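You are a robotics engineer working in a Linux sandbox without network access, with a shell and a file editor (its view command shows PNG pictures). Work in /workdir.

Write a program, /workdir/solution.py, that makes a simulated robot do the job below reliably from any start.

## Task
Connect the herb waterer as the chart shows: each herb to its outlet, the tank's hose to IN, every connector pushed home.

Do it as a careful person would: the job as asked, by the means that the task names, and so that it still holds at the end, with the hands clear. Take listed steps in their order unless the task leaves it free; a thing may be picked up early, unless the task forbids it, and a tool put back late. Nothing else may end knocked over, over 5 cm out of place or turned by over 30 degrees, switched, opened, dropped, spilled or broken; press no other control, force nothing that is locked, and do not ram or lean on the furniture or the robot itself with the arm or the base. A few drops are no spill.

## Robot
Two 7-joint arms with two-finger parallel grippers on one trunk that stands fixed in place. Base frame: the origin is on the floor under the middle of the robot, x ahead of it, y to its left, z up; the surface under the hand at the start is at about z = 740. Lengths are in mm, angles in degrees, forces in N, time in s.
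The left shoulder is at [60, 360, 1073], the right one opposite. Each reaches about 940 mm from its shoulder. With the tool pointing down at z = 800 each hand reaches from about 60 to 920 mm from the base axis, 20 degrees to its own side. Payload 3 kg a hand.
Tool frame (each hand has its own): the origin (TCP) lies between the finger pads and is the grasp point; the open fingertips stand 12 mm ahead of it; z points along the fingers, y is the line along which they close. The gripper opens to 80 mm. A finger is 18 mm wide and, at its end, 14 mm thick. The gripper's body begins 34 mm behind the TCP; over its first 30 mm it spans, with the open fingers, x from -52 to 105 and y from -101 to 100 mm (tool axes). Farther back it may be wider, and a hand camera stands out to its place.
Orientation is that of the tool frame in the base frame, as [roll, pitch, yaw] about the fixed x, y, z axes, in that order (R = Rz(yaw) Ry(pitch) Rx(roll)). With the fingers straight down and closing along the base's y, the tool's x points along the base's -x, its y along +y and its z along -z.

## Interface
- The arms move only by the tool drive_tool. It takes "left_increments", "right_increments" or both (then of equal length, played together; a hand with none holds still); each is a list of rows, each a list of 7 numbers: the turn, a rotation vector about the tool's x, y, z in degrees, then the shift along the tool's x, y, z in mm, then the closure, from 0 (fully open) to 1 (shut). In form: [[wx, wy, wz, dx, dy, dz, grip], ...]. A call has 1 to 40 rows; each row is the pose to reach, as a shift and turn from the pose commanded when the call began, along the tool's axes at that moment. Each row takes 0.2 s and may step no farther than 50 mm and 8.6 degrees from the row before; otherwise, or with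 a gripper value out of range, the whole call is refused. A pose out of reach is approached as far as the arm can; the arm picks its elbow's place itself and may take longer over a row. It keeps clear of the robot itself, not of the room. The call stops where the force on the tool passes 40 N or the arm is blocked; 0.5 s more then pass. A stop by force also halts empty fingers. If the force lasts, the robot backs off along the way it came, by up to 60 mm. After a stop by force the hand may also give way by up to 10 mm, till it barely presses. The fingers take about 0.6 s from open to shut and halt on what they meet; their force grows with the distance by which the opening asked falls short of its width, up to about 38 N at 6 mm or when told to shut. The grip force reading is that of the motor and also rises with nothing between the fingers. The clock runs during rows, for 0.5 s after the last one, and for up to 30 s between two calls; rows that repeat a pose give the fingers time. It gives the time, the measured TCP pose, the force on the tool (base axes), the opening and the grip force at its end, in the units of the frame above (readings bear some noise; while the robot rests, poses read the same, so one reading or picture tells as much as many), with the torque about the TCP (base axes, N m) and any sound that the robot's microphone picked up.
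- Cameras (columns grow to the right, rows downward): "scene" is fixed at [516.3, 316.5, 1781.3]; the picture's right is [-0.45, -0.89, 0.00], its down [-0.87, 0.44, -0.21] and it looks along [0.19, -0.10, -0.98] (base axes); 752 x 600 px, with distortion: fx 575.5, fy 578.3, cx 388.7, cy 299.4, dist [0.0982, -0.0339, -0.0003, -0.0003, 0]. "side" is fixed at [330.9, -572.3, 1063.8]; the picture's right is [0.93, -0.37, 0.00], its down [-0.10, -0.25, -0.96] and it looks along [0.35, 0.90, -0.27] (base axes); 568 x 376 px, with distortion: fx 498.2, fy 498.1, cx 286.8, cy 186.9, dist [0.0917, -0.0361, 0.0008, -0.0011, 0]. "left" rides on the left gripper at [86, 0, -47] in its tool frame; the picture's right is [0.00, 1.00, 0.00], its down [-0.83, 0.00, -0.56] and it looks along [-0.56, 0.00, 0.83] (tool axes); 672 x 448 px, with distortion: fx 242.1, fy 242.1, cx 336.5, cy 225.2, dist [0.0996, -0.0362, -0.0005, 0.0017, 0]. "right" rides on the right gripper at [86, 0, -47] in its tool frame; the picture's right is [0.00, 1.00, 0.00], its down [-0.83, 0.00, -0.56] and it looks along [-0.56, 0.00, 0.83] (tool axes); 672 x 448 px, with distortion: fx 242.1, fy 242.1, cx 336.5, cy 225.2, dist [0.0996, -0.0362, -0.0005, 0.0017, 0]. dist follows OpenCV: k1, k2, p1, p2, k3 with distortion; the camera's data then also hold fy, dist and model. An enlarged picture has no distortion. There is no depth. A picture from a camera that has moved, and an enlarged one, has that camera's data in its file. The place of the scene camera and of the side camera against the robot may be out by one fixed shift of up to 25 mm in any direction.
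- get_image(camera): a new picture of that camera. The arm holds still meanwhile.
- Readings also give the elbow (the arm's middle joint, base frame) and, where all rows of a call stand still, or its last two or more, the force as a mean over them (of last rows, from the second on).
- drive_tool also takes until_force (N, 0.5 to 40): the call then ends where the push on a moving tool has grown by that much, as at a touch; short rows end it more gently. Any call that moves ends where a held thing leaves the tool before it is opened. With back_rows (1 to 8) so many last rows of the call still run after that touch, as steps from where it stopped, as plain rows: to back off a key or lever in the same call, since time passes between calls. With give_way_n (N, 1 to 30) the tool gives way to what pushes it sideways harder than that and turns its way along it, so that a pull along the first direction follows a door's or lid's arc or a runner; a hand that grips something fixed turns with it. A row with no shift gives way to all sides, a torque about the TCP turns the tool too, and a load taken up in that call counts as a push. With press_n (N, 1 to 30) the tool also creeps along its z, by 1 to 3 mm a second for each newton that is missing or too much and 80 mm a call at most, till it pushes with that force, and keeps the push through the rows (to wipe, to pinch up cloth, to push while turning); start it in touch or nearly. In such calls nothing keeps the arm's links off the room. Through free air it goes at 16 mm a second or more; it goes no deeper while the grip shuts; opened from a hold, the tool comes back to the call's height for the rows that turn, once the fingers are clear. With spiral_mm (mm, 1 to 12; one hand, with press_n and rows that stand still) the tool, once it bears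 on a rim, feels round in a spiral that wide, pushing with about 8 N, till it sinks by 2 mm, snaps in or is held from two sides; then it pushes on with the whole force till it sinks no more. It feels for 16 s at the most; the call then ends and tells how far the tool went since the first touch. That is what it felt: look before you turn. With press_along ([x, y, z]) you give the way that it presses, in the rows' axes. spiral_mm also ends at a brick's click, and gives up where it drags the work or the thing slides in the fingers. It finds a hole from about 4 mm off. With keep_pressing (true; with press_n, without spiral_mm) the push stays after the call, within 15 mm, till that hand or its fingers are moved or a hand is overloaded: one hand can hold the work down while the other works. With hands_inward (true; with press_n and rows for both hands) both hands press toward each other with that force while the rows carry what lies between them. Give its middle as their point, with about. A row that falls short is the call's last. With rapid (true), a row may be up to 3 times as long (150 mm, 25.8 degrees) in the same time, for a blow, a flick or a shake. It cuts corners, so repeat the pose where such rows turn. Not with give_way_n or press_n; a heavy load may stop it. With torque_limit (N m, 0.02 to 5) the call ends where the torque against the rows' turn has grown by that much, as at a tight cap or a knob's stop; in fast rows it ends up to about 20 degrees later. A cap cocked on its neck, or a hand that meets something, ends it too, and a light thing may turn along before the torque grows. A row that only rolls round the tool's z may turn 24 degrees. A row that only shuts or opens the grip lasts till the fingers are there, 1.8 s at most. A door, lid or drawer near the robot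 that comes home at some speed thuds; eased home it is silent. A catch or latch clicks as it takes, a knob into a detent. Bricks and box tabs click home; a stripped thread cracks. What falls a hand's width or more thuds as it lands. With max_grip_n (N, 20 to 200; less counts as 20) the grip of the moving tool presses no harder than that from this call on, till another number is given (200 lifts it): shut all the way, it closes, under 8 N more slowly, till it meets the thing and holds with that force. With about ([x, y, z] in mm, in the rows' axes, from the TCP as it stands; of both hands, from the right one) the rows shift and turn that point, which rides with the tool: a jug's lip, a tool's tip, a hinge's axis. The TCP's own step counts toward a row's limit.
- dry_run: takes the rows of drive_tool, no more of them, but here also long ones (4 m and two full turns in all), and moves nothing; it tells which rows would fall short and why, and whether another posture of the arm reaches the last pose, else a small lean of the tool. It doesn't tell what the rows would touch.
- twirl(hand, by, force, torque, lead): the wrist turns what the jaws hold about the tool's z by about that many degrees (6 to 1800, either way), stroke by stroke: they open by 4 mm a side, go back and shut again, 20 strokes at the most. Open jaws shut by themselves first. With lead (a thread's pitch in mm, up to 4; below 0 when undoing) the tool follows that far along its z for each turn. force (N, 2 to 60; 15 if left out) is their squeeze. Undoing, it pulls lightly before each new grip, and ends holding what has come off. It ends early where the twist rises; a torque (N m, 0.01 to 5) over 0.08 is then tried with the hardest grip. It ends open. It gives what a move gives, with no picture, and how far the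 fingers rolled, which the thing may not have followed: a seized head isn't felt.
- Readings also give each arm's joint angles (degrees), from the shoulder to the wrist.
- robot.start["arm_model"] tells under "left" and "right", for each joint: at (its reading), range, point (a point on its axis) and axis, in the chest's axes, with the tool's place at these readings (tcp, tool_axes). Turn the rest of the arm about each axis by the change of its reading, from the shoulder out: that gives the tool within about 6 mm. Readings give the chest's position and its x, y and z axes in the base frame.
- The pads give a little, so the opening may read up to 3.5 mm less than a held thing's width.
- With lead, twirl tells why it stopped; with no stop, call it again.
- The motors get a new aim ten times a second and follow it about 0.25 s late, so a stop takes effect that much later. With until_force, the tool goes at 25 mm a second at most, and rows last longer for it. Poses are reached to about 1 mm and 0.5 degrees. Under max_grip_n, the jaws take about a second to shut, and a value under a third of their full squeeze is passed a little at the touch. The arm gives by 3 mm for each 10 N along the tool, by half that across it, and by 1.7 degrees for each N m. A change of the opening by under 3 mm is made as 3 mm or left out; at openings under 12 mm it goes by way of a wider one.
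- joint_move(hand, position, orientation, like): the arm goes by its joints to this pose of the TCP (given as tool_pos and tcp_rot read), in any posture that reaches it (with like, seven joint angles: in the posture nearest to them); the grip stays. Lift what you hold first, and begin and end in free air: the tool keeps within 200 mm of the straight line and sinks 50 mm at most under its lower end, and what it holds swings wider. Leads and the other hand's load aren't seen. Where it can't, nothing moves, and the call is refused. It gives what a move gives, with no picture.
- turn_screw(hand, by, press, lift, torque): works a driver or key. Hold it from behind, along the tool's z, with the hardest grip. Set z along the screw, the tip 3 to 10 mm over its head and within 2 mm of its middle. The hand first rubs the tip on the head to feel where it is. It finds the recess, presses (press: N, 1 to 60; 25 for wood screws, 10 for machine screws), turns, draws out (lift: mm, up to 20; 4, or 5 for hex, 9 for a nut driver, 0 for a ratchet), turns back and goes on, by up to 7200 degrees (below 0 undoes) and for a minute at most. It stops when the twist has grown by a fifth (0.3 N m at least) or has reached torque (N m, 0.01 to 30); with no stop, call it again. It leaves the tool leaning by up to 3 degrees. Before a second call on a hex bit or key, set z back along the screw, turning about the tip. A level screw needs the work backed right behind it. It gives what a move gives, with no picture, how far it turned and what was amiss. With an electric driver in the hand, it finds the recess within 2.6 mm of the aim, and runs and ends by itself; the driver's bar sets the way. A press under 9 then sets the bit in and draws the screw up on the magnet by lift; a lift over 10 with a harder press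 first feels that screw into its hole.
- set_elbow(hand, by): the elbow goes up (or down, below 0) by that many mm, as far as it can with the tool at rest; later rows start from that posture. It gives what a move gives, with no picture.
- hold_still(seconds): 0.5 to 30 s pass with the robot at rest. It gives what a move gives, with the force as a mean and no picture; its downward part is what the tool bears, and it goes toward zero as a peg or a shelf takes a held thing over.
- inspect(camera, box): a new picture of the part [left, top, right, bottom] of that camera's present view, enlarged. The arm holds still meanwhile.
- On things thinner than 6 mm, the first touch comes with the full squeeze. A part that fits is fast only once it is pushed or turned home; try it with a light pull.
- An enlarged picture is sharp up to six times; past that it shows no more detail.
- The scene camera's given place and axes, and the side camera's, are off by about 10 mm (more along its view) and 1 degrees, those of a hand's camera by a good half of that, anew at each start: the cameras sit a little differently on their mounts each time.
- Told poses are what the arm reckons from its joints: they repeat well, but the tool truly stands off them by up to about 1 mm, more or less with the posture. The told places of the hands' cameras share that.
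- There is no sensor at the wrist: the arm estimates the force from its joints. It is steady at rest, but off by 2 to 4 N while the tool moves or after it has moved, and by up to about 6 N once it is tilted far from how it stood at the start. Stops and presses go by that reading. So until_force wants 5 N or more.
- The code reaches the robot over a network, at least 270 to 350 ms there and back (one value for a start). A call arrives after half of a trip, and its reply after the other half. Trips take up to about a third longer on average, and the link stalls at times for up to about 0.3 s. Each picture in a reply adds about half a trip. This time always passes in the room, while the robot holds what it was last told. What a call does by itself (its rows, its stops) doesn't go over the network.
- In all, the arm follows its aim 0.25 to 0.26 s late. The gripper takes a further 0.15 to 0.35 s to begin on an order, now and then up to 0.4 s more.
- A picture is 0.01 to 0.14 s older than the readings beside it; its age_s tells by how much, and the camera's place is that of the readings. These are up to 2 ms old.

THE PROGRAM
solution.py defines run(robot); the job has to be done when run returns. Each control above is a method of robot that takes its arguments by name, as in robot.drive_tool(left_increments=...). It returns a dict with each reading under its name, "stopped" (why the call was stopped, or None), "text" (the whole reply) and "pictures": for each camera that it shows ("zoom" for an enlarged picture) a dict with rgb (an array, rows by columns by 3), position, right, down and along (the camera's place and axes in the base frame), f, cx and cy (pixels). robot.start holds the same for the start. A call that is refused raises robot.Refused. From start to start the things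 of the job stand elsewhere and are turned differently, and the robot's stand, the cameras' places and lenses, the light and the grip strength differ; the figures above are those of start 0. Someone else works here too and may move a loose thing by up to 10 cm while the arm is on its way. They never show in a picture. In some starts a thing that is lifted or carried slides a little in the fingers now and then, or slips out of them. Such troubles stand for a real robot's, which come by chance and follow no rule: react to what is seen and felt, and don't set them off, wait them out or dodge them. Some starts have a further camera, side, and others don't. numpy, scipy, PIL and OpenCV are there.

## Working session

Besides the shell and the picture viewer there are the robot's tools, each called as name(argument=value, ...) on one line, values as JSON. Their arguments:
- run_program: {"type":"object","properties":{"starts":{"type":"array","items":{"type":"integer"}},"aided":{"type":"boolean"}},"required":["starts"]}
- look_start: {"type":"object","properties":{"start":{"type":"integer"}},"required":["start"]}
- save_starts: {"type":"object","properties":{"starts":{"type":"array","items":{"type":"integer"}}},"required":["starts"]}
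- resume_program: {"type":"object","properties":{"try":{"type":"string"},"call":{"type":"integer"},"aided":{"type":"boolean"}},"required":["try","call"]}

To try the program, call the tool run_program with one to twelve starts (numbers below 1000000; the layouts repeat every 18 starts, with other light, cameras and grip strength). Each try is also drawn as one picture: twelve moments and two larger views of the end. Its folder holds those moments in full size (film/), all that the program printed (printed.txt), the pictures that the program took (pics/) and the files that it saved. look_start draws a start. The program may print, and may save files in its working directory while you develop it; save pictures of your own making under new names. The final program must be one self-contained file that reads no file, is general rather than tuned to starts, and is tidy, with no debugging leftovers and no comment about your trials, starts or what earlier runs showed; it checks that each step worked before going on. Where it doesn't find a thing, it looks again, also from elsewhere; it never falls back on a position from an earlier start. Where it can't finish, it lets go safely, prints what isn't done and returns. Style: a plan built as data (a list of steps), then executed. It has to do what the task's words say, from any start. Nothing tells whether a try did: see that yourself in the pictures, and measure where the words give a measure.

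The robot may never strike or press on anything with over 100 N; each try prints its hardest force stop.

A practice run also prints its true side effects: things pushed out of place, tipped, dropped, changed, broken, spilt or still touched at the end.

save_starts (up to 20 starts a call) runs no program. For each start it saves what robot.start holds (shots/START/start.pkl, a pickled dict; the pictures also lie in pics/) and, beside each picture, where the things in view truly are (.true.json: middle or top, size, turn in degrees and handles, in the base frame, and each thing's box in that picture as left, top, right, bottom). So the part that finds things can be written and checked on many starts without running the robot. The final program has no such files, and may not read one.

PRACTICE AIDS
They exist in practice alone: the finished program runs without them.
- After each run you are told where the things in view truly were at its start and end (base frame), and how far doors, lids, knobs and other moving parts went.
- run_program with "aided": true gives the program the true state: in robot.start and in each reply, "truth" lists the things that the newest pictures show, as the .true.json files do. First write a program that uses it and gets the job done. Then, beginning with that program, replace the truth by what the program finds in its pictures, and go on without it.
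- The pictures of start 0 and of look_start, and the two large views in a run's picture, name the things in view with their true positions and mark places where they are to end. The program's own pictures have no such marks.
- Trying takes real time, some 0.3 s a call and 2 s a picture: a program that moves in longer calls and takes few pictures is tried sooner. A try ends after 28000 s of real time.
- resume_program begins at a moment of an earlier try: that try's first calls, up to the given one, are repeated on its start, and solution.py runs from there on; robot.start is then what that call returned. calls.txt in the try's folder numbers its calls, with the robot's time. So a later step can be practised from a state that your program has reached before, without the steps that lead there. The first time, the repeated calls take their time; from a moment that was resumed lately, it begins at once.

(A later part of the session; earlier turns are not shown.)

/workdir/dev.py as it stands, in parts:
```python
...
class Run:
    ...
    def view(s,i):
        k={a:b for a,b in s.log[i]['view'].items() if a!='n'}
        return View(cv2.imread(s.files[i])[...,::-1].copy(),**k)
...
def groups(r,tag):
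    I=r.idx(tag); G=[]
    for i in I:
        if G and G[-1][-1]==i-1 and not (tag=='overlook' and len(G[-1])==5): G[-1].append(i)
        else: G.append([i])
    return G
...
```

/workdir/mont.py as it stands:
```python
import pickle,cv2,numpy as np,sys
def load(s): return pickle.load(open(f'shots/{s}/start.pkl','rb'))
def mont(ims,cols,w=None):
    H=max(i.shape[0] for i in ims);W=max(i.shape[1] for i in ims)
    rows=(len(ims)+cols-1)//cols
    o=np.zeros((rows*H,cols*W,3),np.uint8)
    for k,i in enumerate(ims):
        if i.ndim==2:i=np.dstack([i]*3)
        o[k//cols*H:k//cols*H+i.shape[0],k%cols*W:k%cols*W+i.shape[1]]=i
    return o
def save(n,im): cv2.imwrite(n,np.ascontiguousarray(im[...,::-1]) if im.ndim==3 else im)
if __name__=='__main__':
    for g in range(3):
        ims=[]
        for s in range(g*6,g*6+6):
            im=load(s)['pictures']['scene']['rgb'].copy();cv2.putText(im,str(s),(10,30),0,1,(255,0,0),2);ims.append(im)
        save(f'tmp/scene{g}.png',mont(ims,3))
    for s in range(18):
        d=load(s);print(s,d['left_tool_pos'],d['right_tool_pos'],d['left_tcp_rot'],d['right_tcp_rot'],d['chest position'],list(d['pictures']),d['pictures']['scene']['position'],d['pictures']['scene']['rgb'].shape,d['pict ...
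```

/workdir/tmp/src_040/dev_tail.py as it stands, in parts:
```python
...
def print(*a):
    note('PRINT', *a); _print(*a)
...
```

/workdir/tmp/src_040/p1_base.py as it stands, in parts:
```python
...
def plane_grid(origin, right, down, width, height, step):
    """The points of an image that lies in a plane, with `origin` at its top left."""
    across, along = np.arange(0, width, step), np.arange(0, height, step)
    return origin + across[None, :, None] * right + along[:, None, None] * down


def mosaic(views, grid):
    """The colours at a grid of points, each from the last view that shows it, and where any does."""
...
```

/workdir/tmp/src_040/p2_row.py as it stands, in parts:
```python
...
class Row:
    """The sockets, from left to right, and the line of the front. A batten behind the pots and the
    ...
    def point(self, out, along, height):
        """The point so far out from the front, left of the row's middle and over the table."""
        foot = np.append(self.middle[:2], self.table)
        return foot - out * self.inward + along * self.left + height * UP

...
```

```bash
cd /workdir && sed -n 296,486p src/p6_skills.py
```

```text
                 for back in (3.0, -4.0, 9.0, -11.0) for rise in (DEEP, HIGH) for turn in (0.0, 180.0)]
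        return self.workable([*grips, *self.tube_grips(connector, self.path_of(connector, survey)[2:90])], survey)

    def tube_of(self, connector):
        return next((tube for tube in self.tubes if connector in tube.ends), None)

    def loose_tubes(self, survey):
        return [tube for tube in self.tubes if all(end in survey.connectors for end in tube.ends)]

    def path_of(self, connector, survey):
        """The points of a connector's tube from its boot on."""
        tube = self.tube_of(connector)
        return tube.path_from(connector) if tube and len(tube.path) else first_stretch(survey, connector)

    def free_place(self, grip, survey, socket, least):
        """A place at least so far off, with room round it, where a gripped connector can be laid, and taken
        to its socket from, without pulling at a plug or bowing its tube over the table's edge."""
        row, old, tube = self.row, grip.connector, self.tube_of(grip.connector)
        anchor = tube.other_end(old).point(TAIL) if tube else row.sockets[-1]
        longest = max(np.linalg.norm(old.point(TAIL) - anchor),
                      TUBE_LENGTH + (70 if tube in self.loose_tubes(survey) else -70))
        others = sum((survey.silhouette(other) for other in survey.connectors if other is not old), np.uint8(0) * survey.cords)
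        room, open_table = (cv2.distanceTransform((busy == 0).astype(np.uint8), cv2.DIST_L2, 3)
                            for busy in (others, survey.cords))
        to_grip = (grip.pose().position - old.position) * [1, 1, 0]
        places = []
        for out, along, turn in product(range(115, 216, 10), range(-450, 451, 10), [0] if grip.on_tube else [0, -25, 25]):
            new = Connector(old.colour, row.point(out, along, HALF_WIDTH), old.yaw + turn)
            way = new.position - old.position
            pulls = way @ unit(to_grip) > max(np.linalg.norm(way) / 2, np.linalg.norm(to_grip) / 8)
            if np.linalg.norm(way) > least and (pulls or not grip.on_tube):
                pixels = survey.pixels([new.point(ahead) for ahead in (-12, 0, 12)])
                reach = reach_of(row, anchor, new.point(TAIL), TUBE_LENGTH + 10) if tube else 0.0
                places.append((np.linalg.norm(way) / 5 + abs(turn) / 5 + 0.7 * max(reach - survey.edge + 45, 0)
                               - min(sample(room, pixels).min(), 36)
                               - 0.5 * min(sample(open_table, pixels).min(), 12), new))
        for _, new in sorted(places, key=lambda place: place[0]):
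            again = Grip(new, HIGH)
            takers = [arm for arm in self.arms if socket is None or arm.posture_for(again.pose(self.home_of(socket, old.colour)))]
            if (np.linalg.norm(new.point(TAIL) - anchor) < longest
                    and grip.arm.posture_for(grip.pose(new)) and self.hand_is_clear(grip.pose(new))
                    and self.hand_is_clear(again.pose(), 12.0)
                    and any(arm.posture_for(again.pose().shifted(-20 * arm.side * row.left)) for arm in takers)):
                return new
        return None

    def rake_start(self, connector, survey):
        """An arm and a pose for its shut fingers between the boxes and a connector or its tube, or None.
        Where raking has not moved the connector, it is tried once more, farther along the tube."""
        row = self.row
        tried = [start for place, start in self.raked_at if np.linalg.norm(place - connector.position) < 8]
        places = [(connector.point(-4), HALF_WIDTH, 19.5),
                  *((point, TUBE_RADIUS, 15.8) for point in self.path_of(connector, survey)[1:44])]
        places = [place for place in places if all(np.linalg.norm(place[0] - start) > 45 for start in tried)]
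        for (place, half, height), tilt in product(places if len(tried) < 2 else [], (22.0, 28.0)):
            start = Pose(place + (half + 8) * row.inward, row.yaw, tilt).at_height(row.table + height)
            prints = finger_prints(start, 0.0, FINGER_THICKNESS)
            arms = self.arms_for(start)
            if arms and self.hand_is_clear(start, 2.0) and all(gap_to(each, prints) > 0.5 for each in survey.connectors):
                return arms[0], start
        return None

    def best_slide(self, connectors, survey):
        """An arm, a pose for its shut fingertips on one of these connectors, and the way to slide that
        one, more or less lengthwise, so that it lies free; or None."""
        row, slides = self.row, []
        for connector, ahead, aside in product(connectors, (50, -50), (-20, 0, 20)):
            beside, tube = heading(connector.yaw + 90), self.tube_of(connector)
            start = Pose(connector.position + aside / 5 * beside, row.yaw).at_height(row.table + 2 * HALF_WIDTH + FINGER_AHEAD)
            way = ahead * heading(connector.yaw) + aside * beside
            end, body = start.shifted(way), np.array([connector.point(along) + way for along in (TAIL, 0.0, FRONT)])
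            arms = [arm for arm in self.arms_for(start) if arm.posture_for(end)]
            others = [other for other in survey.connectors if other is not connector]
            anchor = row.sockets[-1] if connector.colour == "blue" or not tube else tube.other_end(connector).point(TAIL)
            pulls = ahead > 0 and tube not in self.loose_tubes(survey) and np.linalg.norm(body[0] - anchor) > TUBE_LENGTH - 50
            if arms and not pulls and self.hand_is_clear(start) and self.hand_is_clear(end):
                drawback = (abs(row.measure(end.position)[0] - 165) / 8 + survey.cords_at(finger_prints(end, 8.0, 24.0)) / 5
                            - min([25.0, *(gap_to(other, body) for other in others)])
                            + 20 * sum(gap_to(other, finger_prints(start, 0.0, FINGER_THICKNESS)) == 0 for other in others)
                            + 20 * sum(np.linalg.norm(end.position - tried) < 15 for tried in self.slid_to))
                slides.append((drawback, arms[0], start, way))
        return min(slides, key=lambda slide: slide[0])[1:] if slides else None

    # Handling.

    def take(self, grip):
        """Looks closely at a connector and grips it; gives it as it then lies."""
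        arm, connector = grip.arm, grip.connector
        pose = arm.posture_for(grip.pose())
        arm.asked_opening = grip.opening
        self.failed_at.append(pose.position)
        self.fly(arm, pose.shifted(95 * UP))
        if not grip.on_tube:
            views = [arm.look_at(connector.position, 3)]
            arm.move(pose.shifted(40 * UP))
            views.append(arm.look_at(connector.position, 2.5))
            connector, agreeing = fit_connector(connector, views, [4, 4, 1, 8, 3, 10], 5.0)
            note("close", self.row.measure(connector.position), connector.yaw, connector.pitch, agreeing)
            if agreeing < 0.45:
                raise Trouble("the connector is not as it was seen")
            aim = grip.pose(connector)
            pose = replace(aim, yaw=pose.yaw + wrap(aim.yaw - pose.yaw))
            pose = pose.at_height(max(pose.position[2] - 0.5, self.row.table + grip.rise))
        arm.settle(pose.shifted(18 * UP))
        if arm.glide(pose, speed=30.0, until_force=12.0) and arm.pose.position[2] > pose.position[2] + 2.0:
            raise Trouble("the fingers came down on something")
        arm.set_opening(0.0)
        note("gripped", arm)
        grip.check()
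        self.failed_at, self.trail = [], []
        return connector

    def tow(self, grip, *poses):
        """Moves what is gripped through poses, feeling for a pull. If that comes, it goes back the way it came."""
        arm = grip.arm
        for pose in poses:
            self.trail.append(arm.pose)
            for _ in range(2):
                stopped = arm.glide(pose, speed=100.0, until_force=CAUGHT)
                note("tow", arm, stopped and stopped[:60]) if stopped else None
                grip.check()
                if not stopped:
                    break
            if stopped or np.linalg.norm(arm.force) > CAUGHT + 1.0:
                note("caught", arm)
                arm.glide(*self.trail[:0:-1], self.trail[0].shifted(2 * UP), speed=80.0)
                self.failed_at.append(self.trail[0].position)
                raise Trouble("the tube is caught")

    def carry(self, grip, pose):
        """Lifts a gripped connector and takes it to a pose, as near the boxes as the hand's body allows,
        so that its tube bows out no farther than it must."""
        arm, row = grip.arm, self.row
        start, goal = row.measure([arm.pose.position, pose.position])
        lead = np.clip(goal[1] - start[1], -50, 50) * (1.0 if start[0] < CARRY_OUT + 25 else 0.3)
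        self.tow(grip, arm.pose.at_height(row.table + CARRY_HEIGHT))
        for out, detour in product(np.arange(CARRY_OUT, CARRY_OUT + 80, 15), (0, 1)):
            way = [replace(arm.pose, position=row.point(out, start[1] + lead, CARRY_HEIGHT)),
                   *[replace(pose, position=row.point(out, goal[1], CARRY_HEIGHT))] * detour,
                   pose.at_height(row.table + CARRY_HEIGHT)]
            if all(self.hand_is_clear(a.toward(b, part), 8.0) for a, b in zip(way, way[1:]) for part in np.arange(0, 0.9, 0.1)):
                break
        note("carry", out, detour)
        self.tow(grip, *way[:-1], pose)

    def sight(self, grip, held, socket):
        """Brings a connector before its socket and measures, from both sides, where the box stands now."""
        arm, home, box = grip.arm, self.home_of(socket, held.colour), self.box_of(socket)
        hover = held.pose_for(home).shifted(-40 * home.axis + 30 * UP)
        aside = 32 * self.row.left * np.sign((arm.pose.position - hover.position) @ self.row.left)
        self.carry(grip, hover.shifted(aside))
        views = [arm.look_at(home.point(FRONT), 1.4)]
        self.tow(grip, hover.shifted(-aside))
        views.append(arm.look_at(home.point(FRONT), 1.4))
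        old = self.row.sockets[socket].copy()
        self.place_box(box, follow_box(self.row, box, self.free_sockets(box), views))
        note("box", self.row.sockets[socket] - old, wrap(self.home_of(socket, "").yaw - home.yaw))

    @staticmethod
    def check_hold(grip, held):
        """Looks how a connector is held now: its tube may have swung it between the fingers."""
        arm, guess = grip.arm, held.connector(grip.arm.pose)
        view = arm.look_at(guess.position, 3)
        connector, agreeing = fit_connector(guess, [view], [0.15, 1, 2, 0.5, 5, 1], root=root_of_tube(guess, view))
        note("held", connector.position - guess.position, wrap(connector.yaw - guess.yaw), connector.pitch, guess.pitch, agreeing)
        grip.check()
        if agreeing < 0.35 or abs(connector.pitch) > 22:
            raise Trouble("the connector has slipped in the fingers")
        return Held.of(connector, arm.pose)

    @staticmethod
    def push(arm, pose, axis, force):
        """Pushes along an axis toward a pose and beyond, with this force at most, and tells whether a snap was heard."""
        short = (pose.position - arm.pose.position) @ axis
        arm.shift(np.linspace(0, short + 24, 41)[1:, None] * axis, until_force=force)
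        note("push", force, [l for l in arm.link.readings["text"].split("\n") if l.startswith("heard")], arm.pose.position - pose.position, arm.pose.tilt - pose.tilt, arm.force, arm.reading("moment"))
        return "snap" in arm.link.readings["text"]

    def plug(self, grip, socket):
        """Takes a connector to a socket and pushes it in. Where the pin is seen to have missed, it aims anew."""
        arm, lying = grip.arm, self.take(grip)
        held = Held.of(lying, arm.pose)
        held = replace(held, position=held.position * [1, 0, 1])
        for _ in range(3):
            self.sight(grip, held, socket)
            held, home = self.check_hold(grip, held), self.home_of(socket, held.colour)
            pose = held.pose_for(home)
            arm.glide(pose.shifted(-18 * home.axis + 24 * UP), pose.shifted(-15 * home.axis), speed=60.0)
            if np.linalg.norm(arm.force) > 12.0:
                arm.glide(pose.shifted(-40 * home.axis + 40 * UP), speed=60.0)
                raise Trouble("something is in the hand's way before the socket")
```

```bash
cd /workdir && grep -n "" runs/040_start219/events.txt | sed -n 1,200p | awk -F'[][ ]' '$2>=225 && $2<=331' | cut -c1-220; ls runs/040_start219 runs/040_start219/film; cat sv2.py dev.py
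```

```text
49:[230 p95 t435] ORDER 166 [((8,), 100), ((1, 7), 168), ((2, 3), 244), ((6, 9), 219)]
50:[230 p95 t435] MOVE the tank's hose t 8 [124.5 -48.3   7.5] 96 None [90, 90, 90] 7 279.00
51:[235 p97 t448] close [126.3 -46.7   8.1] 98.06 0.52 0.79
52:[239 p97 t455] gripped right [124.1 -55.1  15.3] [98.3 28.   0. ] F[-1.2 -0.6 -0.5] o14.2
53:[240 p97 t459] carry 135.00 0
54:[245 p99 t470] box [ 1.  -0.3  0.3] 0.47
55:[246 p100 t470] held [0.  0.  0.3] -0.01 -1.65 0.12 0.84
56:[249 p100 t481] push 30.00 ['heard: snap'] [0.  0.3 0. ] -0.55 [-3.8 -0.3 -0.3] [ 0.1 -0.1 -0.1]
57:[249 p100 t481] miss True [-0.   0.1 -0.3]
58:[253 p101 t487] gap 0.79 [-0.2 -0.5  0. ]
59:[256 p101 t494] regrip right [  22.4 -137.3   45.5] [ 0.4 31.4 -0.3] F[-0.8 -0.5  0.1] o14.2
60:[258 p101 t500] push 33.00 [] [ 0.5 -0.  -0.7] -0.30 [-4.4 -1.3 -2.5] [ 0.   0.1 -0.1]
61:[262 p102 t506] gap -0.01 [-0.4 -0.   0. ]
62:[268 p107 t509] ORDER 155 [((1, 7), 167), ((2, 3), 243), ((6, 9), 219)]
63:[268 p107 t509] MOVE pot 2 to outlet 5 1 [176.7 345.8   7.5] 79 90 [90, 90, 90] 6 279.00
64:[274 p109 t525] close [178.1 346.4   8.7] 78.60 0.08 0.93
65:[278 p109 t532] gripped left [180.  337.8  16.3] [78.2 27.8  0.2] F[-0.3 -1.1  2.8] o14.2
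66:[279 p109 t536] carry 135.00 0
67:[284 p111 t548] box [ 1.4 -0.2 -0. ] 0.00
68:[285 p112 t548] held [ 0.   0.1 -0.5] 0.08 0.05 -0.02 0.78
69:[289 p112 t560] push 30.00 ['heard: snap'] [ 0.1 -0.2  0.2] -0.75 [-5.6 -0.7  3.8] [-0.1 -0.   0.1]
70:[289 p112 t560] miss True [ 0.  -0.1 -0.2]
71:[293 p113 t566] gap -0.37 [ 0.1 -0.5  0. ]
72:[299 p118 t569] MOVE pot 2 to outlet 5 7 [ 116.7 -232.6    7.5] 272 90 [90, 90, 90] 5 278.00
73:[299 p118 t569] pull out [10 11 12] 92.11
74:[299 p118 t569] relay 7 left 15.70 9.00 0.00 True [ 138.6 -133.8   14.4] [ 175.  -160.     7.5] 272.21
75:[304 p118 t585] gripped left [ 138.3 -133.9   14. ] [-79.1  11.8   0. ] F[-2.5 -0.8  0.6] o4.0
76:[316 p123 t602] moved [9, 10] [-4.  -0.6  7.6  7.7]
77:[320 p123 t618] push back [9, 10] 9 [4.3 0.5] right [  28.  -214.6   44.5] [-0.3 32.9  0.2] F[-2.  -1.2 -0.4] o0.0
78:[321 p123 t622] push 33.00 [] [-6.9  0.5 -0.3] -0.70 [-5.  -2.8  0.2] [ 0.3 -0.1  0.1]
79:[322 p123 t627] push 33.00 [] [-5.5 -0.8  0.4] -1.20 [-7.8 -2.9  4.7] [0.2 0.1 0. ]
80:[323 p123 t631] push 33.00 [] [-5.3  0.2  0.6] -1.50 [-7.9 -3.9  4.7] [ 0.8 -0.2  0.5]
81:[331 p128 t638] MOVE pot 2 to outlet 5 7 [ 163.  -156.7    7.6] 293 34 [34, 34, 72, 35] 7 280.00
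82:[331 p128 t638] relay None left 15.70 3.00 0.00 False [105.4 -17.9  15.7] [145.  -20.    7.5] 33.68
runs/040_start219:
calls.txt
events.txt
film
film.png
log.pkl
pics
printed.txt
solution.py
trace.txt

runs/040_start219/film:
00_0s.png
01_39s.png
02_78s.png
03_123s.png
04_182s.png
05_263s.png
06_384s.png
07_527s.png
08_730s.png
09_857s.png
10_1003s.png
11_1116s.png
from dev import *
# usage: sv2.py run:k,k,k run:k ...
ims=[]
for a in sys.argv[1:]:
    name,ks=a.split(':'); r=Run(name);row=Row(r.notes['sockets']);G=groups(r,'overlook')
    g=plane_grid(row.point(-30,540,3),-row.left,-row.inward,1080,350,1.9)
    for k in (map(int,ks.split(',')) if ks else range(len(G))):
        im=mosaic([r.view(i) for i in G[k]],plane_grid(row.point(-30,540,3),-row.left,-row.inward,1080,350,.95))[0]
        im=cv2.resize(im,None,fx=.5,fy=.5,interpolation=cv2.INTER_AREA)
        cv2.putText(im,name[-4:]+':'+str(k),(3,im.shape[0]-6),0,.5,(255,255,0),1);ims.append(im)
save('tmp/a.png',mont(ims,3))
import pickle,glob,re,sys,os,time
from mont import mont,save
_parts=sorted(glob.glob('src/p*.py'))
for _p in _parts: exec(compile(open(_p).read(),_p,'exec'),globals())
np.set_printoptions(precision=1,suppress=True,linewidth=220)
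class Run:
    def __init__(s,d):
        s.d=d if '/' in d else 'runs/'+d
        L=pickle.load(open(s.d+'/log.pkl','rb')); s.log=L['log']; s.notes=L['notes']
        s.files=[f for f in sorted(glob.glob(s.d+'/pics/*.png'),key=lambda f:int(os.path.basename(f).split('_')[0])) if not os.path.basename(f).startswith('000_') and re.search('_(left|right|zoom).png',f)]
        if len(s.files)!=len(s.log): s.files=s.files[len(s.files)-len(s.log):]
    def view(s,i):
        k={a:b for a,b in s.log[i]['view'].items() if a!='n'}
        return View(cv2.imread(s.files[i])[...,::-1].copy(),**k)
    def idx(s,tag): return [i for i,e in enumerate(s.log) if e['tag']==tag]
    def views(s,tag): return [s.view(i) for i in s.idx(tag)]
    def pose(s,i): return Pose(**s.log[i]['pose'])
def draw_survey(S,scale=1.4,extra=None):
    im=cv2.resize(S.rgb,None,fx=scale,fy=scale,interpolation=cv2.INTER_CUBIC)
    P=lambda p:tuple(np.round((S.pixels(p)+.5)*scale-.5).astype(int).tolist())
    for k,c in enumerate(S.connectors):
        cv2.arrowedLine(im,P(c.point(0)),P(c.point(30)),(255,0,255),1,tipLength=.2); cv2.putText(im,str(k),P(c.point(42)),0,.5,(255,255,0),1)
    return im
def note(*a): pass
def draw_fit(c,v,size=70,px=400,extra=()):
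    s=v.scale_at(c.position); m=v.project(c.position); k=px/(size*s)
    M=np.array([[-k,0,px/2+k*m[0]],[0,-k,px/2+k*m[1]]])
    im=cv2.warpAffine(v.rgb,M,(px,px),flags=cv2.INTER_CUBIC)
    for cc,col in [(c,(255,0,255))]+[(e,(255,255,0)) for e in extra]:
        for corners,_ in outlines(cc,v):
            cv2.polylines(im,[np.round(16*(corners@M[:,:2].T+M[:,2])).astype(np.int32)],True,col,1,cv2.LINE_AA,4)
    return im
def groups(r,tag):
    I=r.idx(tag); G=[]
    for i in I:
        if G and G[-1][-1]==i-1 and not (tag=='overlook' and len(G[-1])==5): G[-1].append(i)
        else: G.append([i])
    return G
BOXES=[[0,1,2],[3,4,5,6,7,8],[9,10]]
PAIRS=[(0,5),(1,7),(2,3),(9,6),(10,4)]
def state(r,k):
    """survey k of a run: views,row,plugged"""
    G=groups(r,'overlook')[k]; views=[r.view(i) for i in G]
    e=r.log[min(G[-1]+1,len(r.log)-1)]; e0=r.log[G[0]]
    row=Row(e['sockets'].copy()) if e['tag']!='overlook' else Row(e0['sockets'].copy())
    pl={}
    for s,c in e0['plugged'].items():
        yaw=Row(row.sockets[next(b for b in BOXES if s in b)]).yaw
        pl[s]=Connector(c,row.sockets[s]-FRONT*heading(yaw),yaw)
    return views,row,pl
def open_ends(S,pl):
    return [pl[a] for p in PAIRS for a,b in (p,p[::-1]) if a in pl and b not in pl]+[c for c in S.connectors if c.colour=='green']
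```

```bash
cd /workdir && cat > sv3.py <<'EOF'
from dev import *
# usage: sv3.py run k,k  out0 out1 along0 along1 : larger mosaics
name=sys.argv[1]; r=Run(name);row=Row(r.notes['sockets']);G=groups(r,'overlook')
o0,o1,a0,a1=map(float,sys.argv[3:7]) if len(sys.argv)>3 else (-120,320,-520,420)
ims=[]
for k in map(int,sys.argv[2].split(',')):
    im=mosaic([r.view(i) for i in G[k]],plane_grid(row.point(o0,a1,3),-row.left,-row.inward,a1-a0,o1-o0,.8))[0]
    cv2.putText(im,name[-4:]+':'+str(k)+' p'+str(G[k][0]),(3,im.shape[0]-6),0,.5,(255,255,0),1);ims.append(im)
save('tmp/a.png',mont(ims,1))
print([ (k,g[0]) for k,g in enumerate(G)])
EOF
python sv3.py 040_start219 9,10
```

```text
[(0, 26), (1, 31), (2, 36), (3, 47), (4, 52), (5, 63), (6, 74), (7, 85), (8, 90), (9, 102), (10, 113), (11, 118), (12, 123), (13, 129), (14, 135), (15, 143), (16, 149), (17, 155), (18, 162), (19, 167), (20, 173), (21, 179), (22, 186), (23, 193), (24, 203), (25, 210)]
```

View /workdir/tmp/a.png

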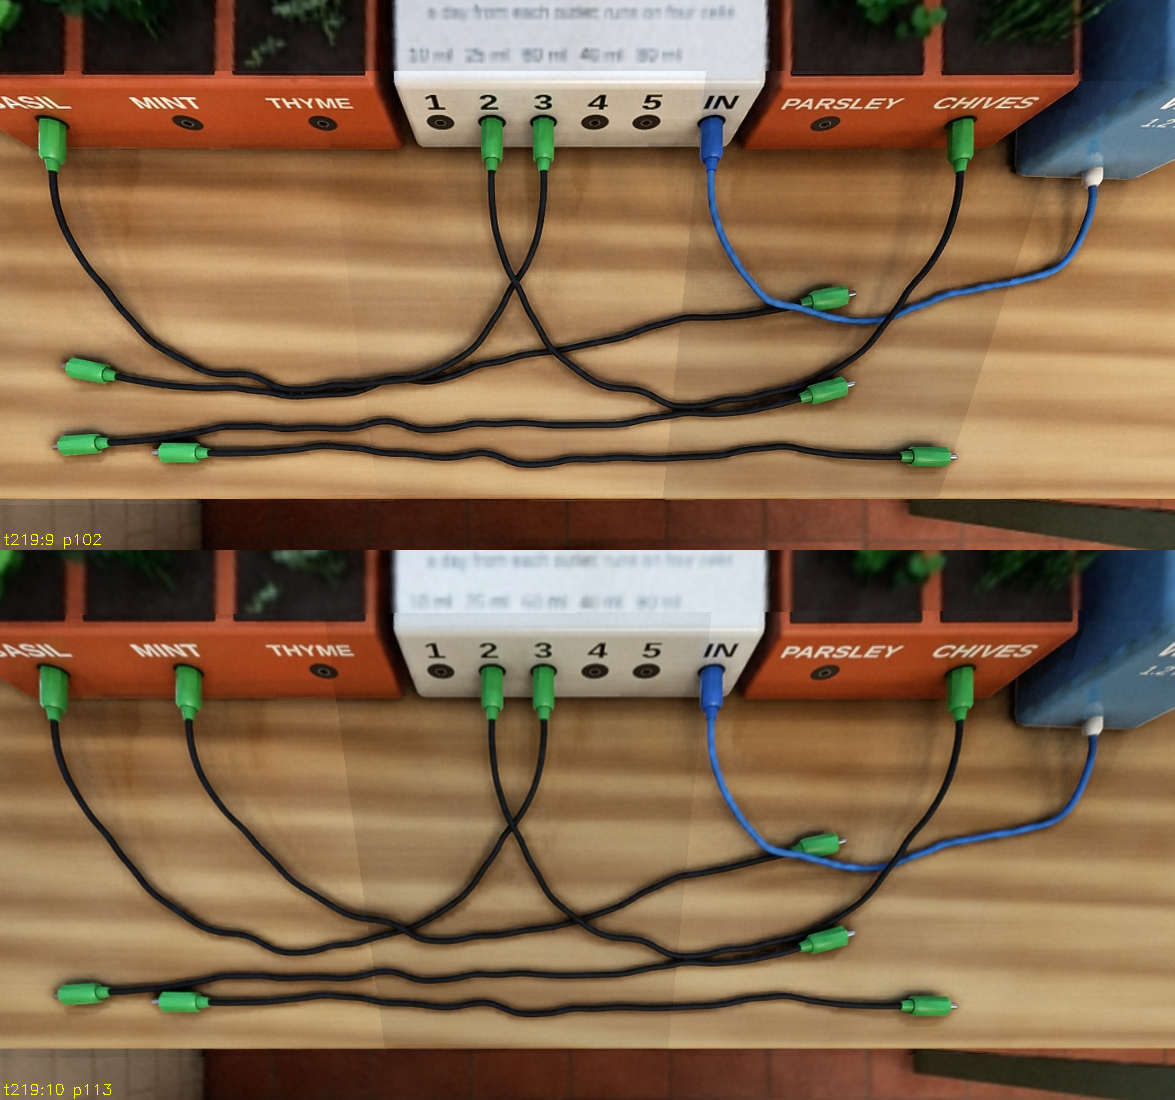

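```bash
cd /workdir && python - <<'EOF'
from dev import *
r=Run('040_start219')
row=Row(r.notes['sockets']);G=groups(r,'overlook')
a=r.view(118).rgb
b=mosaic([r.view(i) for i in G[11]],plane_grid(row.point(-120,420,3),-row.left,-row.inward,940,440,.8))[0]
save('tmp/a.png',mont([cv2.resize(a,None,fx=1.2,fy=1.2),b],1))
EOF
grep -n "^30[4-9]\|^31[01]" runs/040_start219/trace.txt | cut -c1-420
```

```text
186:304 t584.9 play<set_opening<take<relay<move_aside left [542.2, -97.5, 754.7] [-180.0, 11.8, 100.9] F[-2.5, -0.8, 0.6] o4.0 J[37.6, 45.4, 5.8, 104.9, 8.8, 20.7, -45.8] E[278.8, 181.0, 1236.0] None left joints allow a turn about the tool's z of: [200.0, -190.0]
187:305 t586.3 play<glide<tow<relay<move_aside left [541.7, -97.0, 765.3] [-180.0, 11.8, 100.9] F[-1.6, 0.0, -0.2] o4.0 J[37.5, 43.9, 5.8, 105.7, 8.7, 21.4, -45.6] E[275.8, 183.9, 1244.0] None left joints allow a turn about the tool's z of: [200.0, -190.0]
188:306 t591.0 play<glide<tow<relay<move_aside left [484.2, -24.8, 764.6] [-180.0, 11.8, 100.9] F[-0.9, -1.3, -0.3] o4.0 J[32.1, 34.5, 9.7, 126.0, 10.5, 10.9, -49.5] E[260.9, 217.0, 1287.0] None left joints allow a turn about the tool's z of: [210.0, -210.0]
189:307 t592.7 play<glide<relay<move_aside<pull_out left [483.7, -25.2, 757.4] [179.9, 12.3, 100.9] F[-0.1, -0.6, 2.3] o4.0 J[31.6, 35.7, 10.2, 125.8, 10.7, 9.5, -50.0] E[264.8, 216.2, 1282.0] None left joints allow a turn about the tool's z of: [210.0, -210.0]
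190:308 t594.6 play<set_opening<let_go<relay<move_aside left [484.5, -25.0, 757.7] [179.8, 12.3, 100.9] F[1.3, -0.6, 2.0] o21.4 J[31.6, 35.7, 10.2, 125.8, 10.6, 9.5, -50.0] E[264.8, 216.2, 1282.0] None left joints allow a turn about the tool's z of: [210.0, -210.0]
191:309 t597.2 play<glide<let_go<relay<move_aside left [484.3, -23.9, 859.7] [179.7, 12.3, 100.9] F[1.9, 0.4, -1.1] o21.1 J[32.6, 20.7, 9.1, 129.5, 11.7, 20.6, -48.8] E[211.1, 247.9, 1340.0] None left joints allow a turn about the tool's z of: [210.0, -200.0]
192:310 t598.9 play<glide<rise<fly<overlook left [485.6, -24.9, 909.1] [179.4, 12.4, 101.0] F[5.7, -3.3, -4.5] o20.8 J[32.3, 14.5, 9.2, 129.5, 10.9, 26.5, -47.3] E[186.0, 265.1, 1359.0] None left joints allow a turn about the tool's z of: [210.0, -180.0]
193:311 t601.9 swing<fly<overlook<survey<look_round left [505.4, 26.5, 1171.0] [-179.9, -7.8, -180.0] F[-0.9, -1.1, 0.0] o21.8 J[33.8, 3.0, 1.4, 98.9, 4.5, 84.5, 34.5] E[141.0, 303.0, 1383.9] None 
```

View /workdir/tmp/a.png

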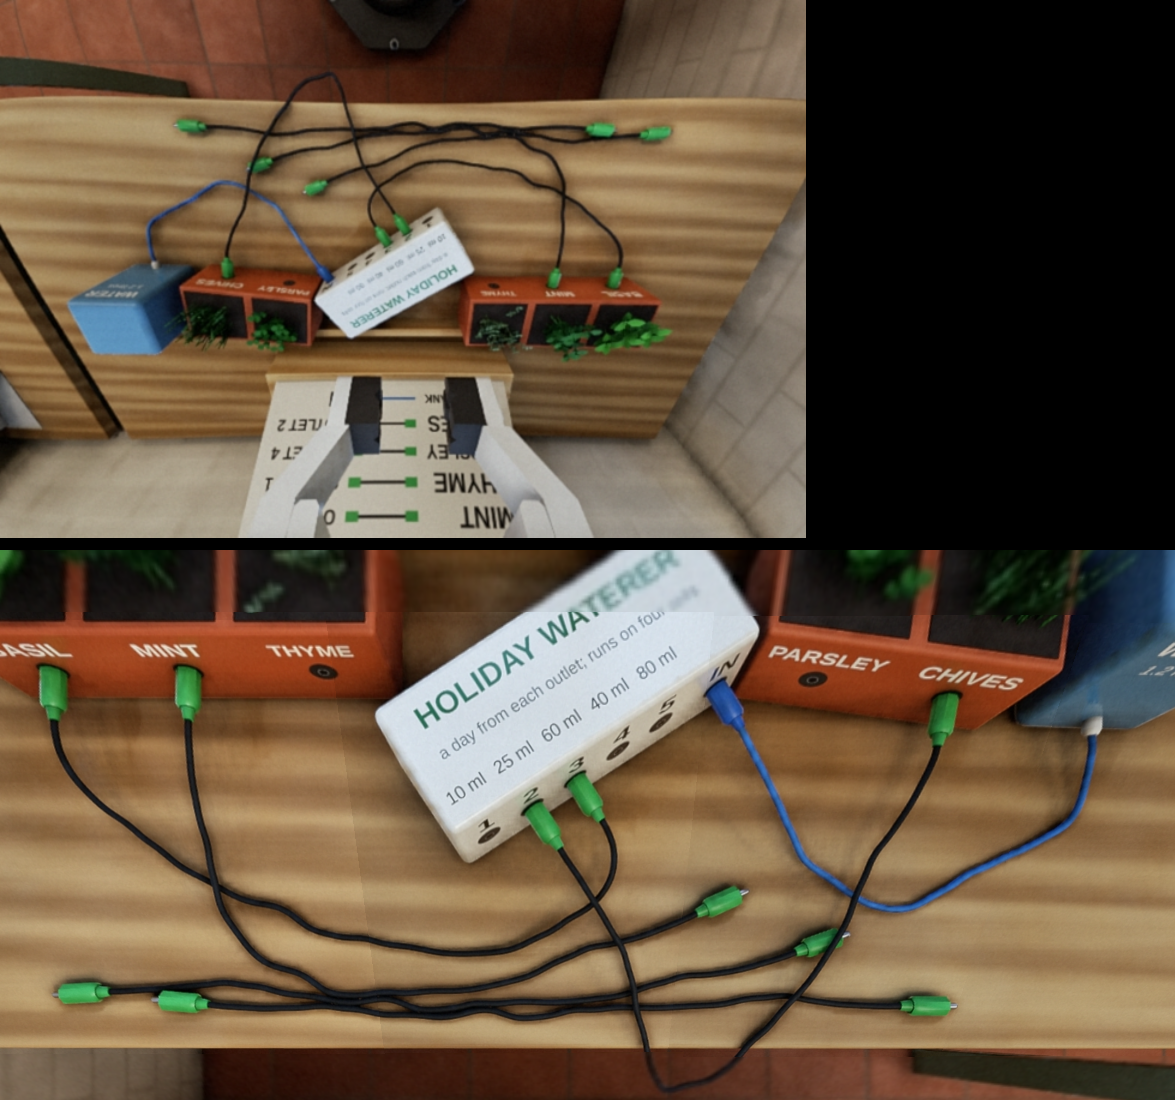

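```bash
cd /workdir && cat src/p4_conn.py src/p5_survey.py; sed -n '/^310/p;/^309/p' runs/040_start219/calls.txt | cut -c1-600
```

```text
# -------------------------------------------------------------- connectors

# A connector's outline as (place along its axis, half its width): an eight-sided body and a boot.
BODY = [(-13.8, 6.3), (-12.5, 7.5), (12.3, 7.5), (14.0, 6.7)]
BOOT = [(-22.0, 3.7), (-13.8, 4.5)]
FRONT, TAIL, PIN_LENGTH, HALF_WIDTH = 14.0, -22.0, 8.0, 7.5
TUBE_RADIUS = 3.0


@dataclass(eq=False)
class Connector:
    """The pose of a connector: the middle of its body and the way its pin points."""
    colour: str
    position: np.ndarray
    yaw: float
    pitch: float = 0.0
    roll: float = 0.0

    @property
    def axis(self):
        return heading(self.yaw, self.pitch)

    def point(self, along):
        return self.position + along * self.axis

    def hulls(self):
        """The corners of the body and those of the boot."""
        turn = Rotation.from_euler("ZYX", [self.yaw, -self.pitch, self.roll + 22.5], degrees=True).as_matrix()
        octagon = ring(1 / np.cos(np.pi / 8), 8)
        return [self.position + np.vstack([np.column_stack([np.full(8, along), half * octagon])
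                                           for along, half in part]) @ turn.T for part in (BODY, BOOT)]


def outlines(connector, view):
    """The convex outlines of body and boot in a picture, as corners and outward normals."""
    result = []
    for hull in connector.hulls():
        pixels = view.project(hull)
        corners = pixels[cv2.convexHull(pixels.astype(np.float32), returnPoints=False)[:, 0]]
        sides = np.roll(corners, -1, axis=0) - corners
        result.append((corners, sides[:, ::-1] * [1, -1] / np.maximum(np.linalg.norm(sides, axis=1), 1e-9)[:, None]))
    return result


def outside_by(shapes, pixels):
    """How far pixels lie outside the outlines; below 0 inside."""
    return np.min([(pixels @ normals.T - (corners * normals).sum(axis=1)).max(axis=1)
                   for corners, normals in shapes], axis=0)


def find_edges(connector, view, tints, reach):
    """Where the colour really ends near the connector's outline, at which of these places something
    dark or a glare may hide the rest of it, and how many places were tried."""
    scale, shapes = view.scale_at(connector.position), outlines(connector, view)
    points, normals = [], []
    for corners, outward in shapes:
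        for start, end, normal in zip(corners, np.roll(corners, -1, axis=0), outward):
            count = int(np.linalg.norm(end - start) / scale + 0.5)
            points += [start + (end - start) * (k + 0.5) / count for k in range(count)]
            normals += [normal] * count
    points, normals = np.array(points), np.array(normals)
    free = outside_by(shapes, points) > -0.1 * scale
    points, normals = points[free], normals[free]
    offsets = np.linspace(-reach, reach, 41) * scale
    profiles = sample(tints, points[:, None] + offsets[None, :, None] * normals[:, None])
    ends = (profiles[:, :-1] > 0) & (profiles[:, 1:] <= 0)
    nearest = np.where(ends, np.abs(offsets[:-1]), np.inf).argmin(axis=1)
    each = np.arange(len(points))
    before, after = profiles[each, nearest], profiles[each, nearest + 1]
    shift = offsets[nearest] + (offsets[1] - offsets[0]) * before / np.maximum(before - after, 1e-6)
    edges = points + shift[:, None] * normals
    kept = ends.any(axis=1) & np.all((edges > 2) & (edges < view.size - 3), axis=1)
    if connector.colour == "blue":
        hose = view.project([connector.point(TAIL - back) for back in range(0, 12)])
        kept &= np.linalg.norm(edges[:, None] - hose, axis=2).min(axis=1) > (TUBE_RADIUS + 2.5) * scale
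    value = view.rgb.max(axis=2)
    beyond = sample(value, edges + normals * max(scale, 2.5))
    within = np.median(sample(value, edges - normals * 1.5 * scale))
    across = normals * max(0.6 * scale, 2.5)
    fades = sample(tints, edges - across) - sample(tints, edges + across) < 0.1
    return edges[kept], ((beyond < 0.45 * within) | fades)[kept], len(points)


def root_of_tube(connector, view):
    """The pixel where the top of its black tube leaves a green connector that is seen from behind, or None."""
    heights, asides = np.arange(8.0, -9.0, -0.1), np.linspace(-2, 2, 9)
    points = connector.point(TAIL) + heights[:, None, None] * UP + asides[:, None] * heading(connector.yaw + 90)
    green = tint(cv2.blur(view.resample(points), (3, 1)), "green") > 0.02
    ends = np.argwhere((np.cumsum(green, axis=0) > 15) & ~green)
    return view.project(points[tuple(ends[0])]) if connector.colour == "green" and len(ends) else None


def fit_connector(guess, views, slack, reach=4.0, root=None):
    """The connector's pose that fits its outline in the views, and its tube's root in the first, and
    the part of the outline that agrees. `slack` tells how far it may be from the guess: along and
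    across its axis, in height, and in yaw, pitch and roll."""
    ahead = heading(guess.yaw)
    frame = np.array([ahead, np.cross(UP, ahead), UP])

    def moved(change):
        return Connector(guess.colour, guess.position + change[:3] @ frame,
                         *(np.array([guess.yaw, guess.pitch, guess.roll]) + change[3:]))

    views = [view for view in views if view.shows(guess.position)]
    if not views:
        return guess, 0.0
    tints = [tint(cv2.GaussianBlur(view.rgb, (0, 0), 0.7), guess.colour) for view in views]
    change, agreeing = np.zeros(6), 0.0
    for width in (reach, reach, 2.0, 1.5):
        found = [find_edges(moved(change), view, image, width) for view, image in zip(views, tints)]

        def misses(trial, found=found):
            parts = []
            for view, (edges, hidden, _) in zip(views, found):
                miss = outside_by(outlines(moved(trial), view), edges) / view.scale_at(guess.position)
                parts.append(np.where(hidden & (miss < 0), 0.15 * miss, miss))
            if root is not None:
                top = moved(trial).point(TAIL) + 0.9 * TUBE_RADIUS * UP
                parts.append(5.0 * (views[0].project(top) - root)[1:] / views[0].scale_at(top))
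            return np.concatenate(parts)

        change = least_squares(lambda trial: np.concatenate([misses(trial), 0.5 * trial / slack]), change,
                               loss="soft_l1", f_scale=0.3, x_scale=[1, 1, 1, 4, 4, 8], max_nfev=12).x
        agreeing = np.sum(np.abs(misses(change)) < 0.8) / sum(tried for *_, tried in found)
    return moved(change), float(agreeing)


def gap_at_socket(view, home):
    """How far a connector stands off its socket, seen from above, and where that socket is; None if it
    is not in the socket. The gap shows as a wider band of the socket's dark disc over its front edge."""
    socket, beside = home.point(FRONT), heading(home.yaw + 90)
    heights, asides = np.arange(40.0, -40.0, -0.1), np.arange(-20.0, 20.0, 0.25)
    patch = view.resample(socket + heights[:, None, None] * UP + asides[:, None] * beside)
    _, parts = cv2.connectedComponents((tint(cv2.blur(patch, (5, 11)), home.colour) > 0.03).astype(np.uint8))
    sizes = np.bincount(parts[250:650, 50:110].ravel(), minlength=2)[1:]
    if sizes.max() < 2000:
        return None
    body = parts == sizes.argmax() + 1
    top = np.flatnonzero(body.sum(axis=1) > 16)[0]
    middle = int(np.clip(np.nonzero(body[top:top + 70])[1].mean(), 8, len(asides) - 9))
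    arc = ring(1.0, 36)[20:35] / [0.25, 0.1]
    centres = np.stack(np.meshgrid(middle + np.arange(-12, 13, 2), top + np.arange(-40, 110, 2)), -1).reshape(-1, 1, 2)
    inner, outer = (sample(cv2.blur(patch.max(axis=2), (3, 7)).astype(np.float32), centres + radius * arc).mean(axis=1)
                    for radius in (SOCKET_RADIUS - 1, SOCKET_RADIUS + 1))
    disc = (outer - inner).argmax()
    if inner[disc] > 0.55 * outer[disc]:
        return None
    slopes = ndimage.gaussian_filter1d(patch[:, middle - 8:middle + 9].mean(axis=1), 4, axis=0, order=1)
    first = max(centres[disc, 0, 1] - int(10 * SOCKET_RADIUS) - 12, 0)
    rim = first + slopes[first:first + 25].sum(axis=1).argmin()
    first = max(rim + 15, top - 15)
    front = first + (slopes[:, 1 if home.colour == "green" else 2] - slopes[:, 0])[first:first + 100].argmax()
    sight = socket + heights[rim] * UP + asides[middle] * beside - view.position
    place = view.position + sight * (socket[2] + SOCKET_RADIUS - view.position[2]) / sight[2] - SOCKET_RADIUS * UP
    sight = place - view.position
    band = (heights[rim] - heights[front]) * (sight @ home.axis) / ((socket - view.position) @ home.axis)
    return (band - SOCKET_RADIUS + BODY[-1][1] + 0.1) * (sight @ home.axis) / -sight[2], place


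# ------------------------------------------------------------------ survey

class Survey:
    """The table in front of the sockets as a map, 1 mm a pixel, made of views from one place."""

    def __init__(self, views, row, plugged):
        self.views, self.row, self.eye = views, row, views[0].position
        self.grid = plane_grid(row.point(-20, 580, TUBE_RADIUS), -row.left, -row.inward, 1160, 380, 1.0)
        self.rgb, self.seen = mosaic(views, self.grid)
        self.dark, self.middles = tube_maps(self.rgb)
        out, along, _ = np.moveaxis(row.measure(self.grid), -1, 0)
        self.edge = self.find_edge()
        bluish = (tint(cv2.blur(self.rgb, (3, 3)), "blue") > -0.17) & (out < 130) & (along < row.measure(row.sockets[-1])[1])
        tank = cv2.morphologyEx((bluish & self.seen).astype(np.uint8), cv2.MORPH_OPEN, disc_kernel(12))
        self.tank = np.column_stack([out[tank > 0], along[tank > 0]])
        self.blue = (tint(self.rgb, "blue") > 0.1) & (tank == 0)
        self.on_table = (self.seen & (out > row.front_at(along) + 2) & (out < self.edge + 15)
                         & (cv2.dilate(tank, disc_kernel(6)) == 0))
        self.beyond = self.seen & (out > self.edge + 2)
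        self.connectors = self.spot("green", plugged)
        if all(connector.colour != "blue" for connector in plugged):
            self.connectors += self.spot("blue", plugged)[:1]
        for connector in self.connectors:
            if connector.colour == "blue":
                self.blue &= cv2.dilate(self.silhouette(connector), disc_kernel(2)) == 0
        self.cords = (self.dark > 0.8) | self.blue

    def find_edge(self):
        """How far out the table ends: the strongest change of colour that runs all along the row."""
        first = 200
        profile = np.median(self.rgb[first:-20, 200:-200].astype(np.float32), axis=1)
        line = first + np.abs(ndimage.gaussian_filter1d(profile, 1.5, axis=0, order=1)).sum(axis=1).argmax()
        return self.row.measure(self.grid[line, 0])[0]

    def cords_at(self, points):
        """How many of these points lie under a tube or the hose."""
        columns, lines = np.round(self.pixels(points)).astype(int).T
        return int(self.cords[np.clip(lines, 0, len(self.cords) - 1), np.clip(columns, 0, self.cords.shape[1] - 1)].sum())

    def is_crossed(self, connector):
        """Whether a tube lies over a connector, and so is raised beside it."""
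        return self.cords_at([connector.point(along) + HALF_WIDTH * UP for along in np.arange(-11, 12)]) >= 3

    def pixels(self, points):
        """Where points appear in the map."""
        rays = np.asarray(points) - self.eye
        points = self.eye + rays * (self.grid[0, 0, 2] - self.eye[2]) / rays[..., 2:]
        return (points - self.grid[0, 0]) @ np.array([-self.row.left, -self.row.inward]).T

    def points(self, pixels, height=TUBE_RADIUS):
        """The points so high over the table that appear at these pixels."""
        rays = self.grid[0, 0] + np.asarray(pixels) @ [-self.row.left, -self.row.inward] - self.eye
        return self.eye + rays * (self.row.table + height - self.eye[2]) / rays[..., 2:]

    def silhouette(self, connector, corner=(0, 0), shape=None):
        """The connector's shape in the map, or in the part of it with this corner and shape."""
        image = np.zeros(shape or self.seen.shape, np.uint8)
        for hull in connector.hulls():
            corners = np.round(16 * (self.pixels(hull) - corner)).astype(np.int32)
            cv2.fillConvexPoly(image, cv2.convexHull(corners), 1, shift=4)
        return image

    def spot(self, colour, plugged):
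        """The loose connectors of a colour, the plainest first."""
        coloured = (tint(cv2.GaussianBlur(self.rgb, (0, 0), 0.7), colour) > 0) & self.on_table
        covered = (self.dark > 0.5) | (cv2.dilate(self.blue.astype(np.uint8), disc_kernel(1)) > 0) & (colour != "blue")
        evidence = np.where(coloured, 1.0, np.where(covered, 0.0, -1.0)).astype(np.float32)
        for connector in plugged:
            evidence[cv2.dilate(self.silhouette(connector), disc_kernel(4)) > 0] = 0.0
        evidence, found = np.pad(evidence, 60, constant_values=-1.0), []
        crowding = cv2.blur((evidence > 0).astype(np.float32), (13, 13))
        while crowding.max() > 0.45 and len(found) < SOCKET_COUNT + 3:
            line, column = np.unravel_index(crowding.argmax(), crowding.shape)
            match, guess = self.best_template(colour, evidence[line - 60:line + 61, column - 60:column + 61],
                                              np.array([column, line]) - 60)
            crowding[line - 6:line + 7, column - 6:column + 7] = 0.0
            if match < 0.42:
                continue
            connector, agreeing = fit_connector(guess, self.sharpest(guess.position), [3, 3, 0.2, 8, 2, 3])
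            connector = connector if agreeing > 0.35 else guess
            explained = np.pad(cv2.dilate(self.silhouette(connector), disc_kernel(1)), 60) > 0
            evidence[explained], crowding[explained] = -0.3, 0.0
            found.append((match, connector))
        return [connector for _, connector in sorted(found, key=lambda entry: -entry[0])]

    def best_template(self, colour, evidence, pixel):
        """The lying connector that best explains the evidence round a pixel of the map, and how well."""
        best = (-1.0, None)
        for yaw in range(0, 360, 10):
            trial = Connector(colour, self.points(pixel, HALF_WIDTH), yaw)
            body = self.silhouette(trial, pixel - 42, (85, 85))
            template = ((1.25 * body - 0.25 * cv2.dilate(body, disc_kernel(2))) / body.sum()).astype(np.float32)
            _, match, _, place = cv2.minMaxLoc(cv2.matchTemplate(evidence, template, cv2.TM_CCORR))
            trial.position = self.points(pixel + np.array(place) - 18, HALF_WIDTH)
            if colour == "green":
                behind, ahead = (sample(self.dark, self.pixels([trial.point(way * along) for along in range(25, 36)]))
                                 for way in (-1, 1))
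                match += 0.12 * (behind.mean() - ahead.mean())
            if match > best[0]:
                best = (match, trial)
        return best

    def sharpest(self, point):
        """The best view of a point, in a list; an empty one if there is none."""
        views = [view for view in self.views if view.shows(point, 30 * view.scale_at(point))]
        return sorted(views, key=lambda view: view.focal[0])[-1:]


def tube_maps(rgb):
    """How much each pixel looks like black tube, and like the sheen along its middle, from 0 to 1."""
    smooth = cv2.GaussianBlur(rgb, (0, 0), 0.7)
    value = smooth.max(axis=2)
    surround = cv2.blur(cv2.morphologyEx(value, cv2.MORPH_CLOSE, disc_kernel(16)), (9, 9)).astype(np.float32)
    dark = np.clip((0.5 - value / (surround + 1)) / 0.22, 0.0, 1.0).astype(np.float32)
    inside = np.minimum(cv2.GaussianBlur(dark, (0, 0), 1.3) / 0.85, 1.0)
    ridge = cv2.morphologyEx(smooth[..., 2], cv2.MORPH_TOPHAT, disc_kernel(2)) / (0.03 * surround + 1)
    return dark, inside * (0.9 + 0.1 * np.minimum(ridge, 1.0))
309 597.2 s drive_tool
310 598.9 s drive_tool
```

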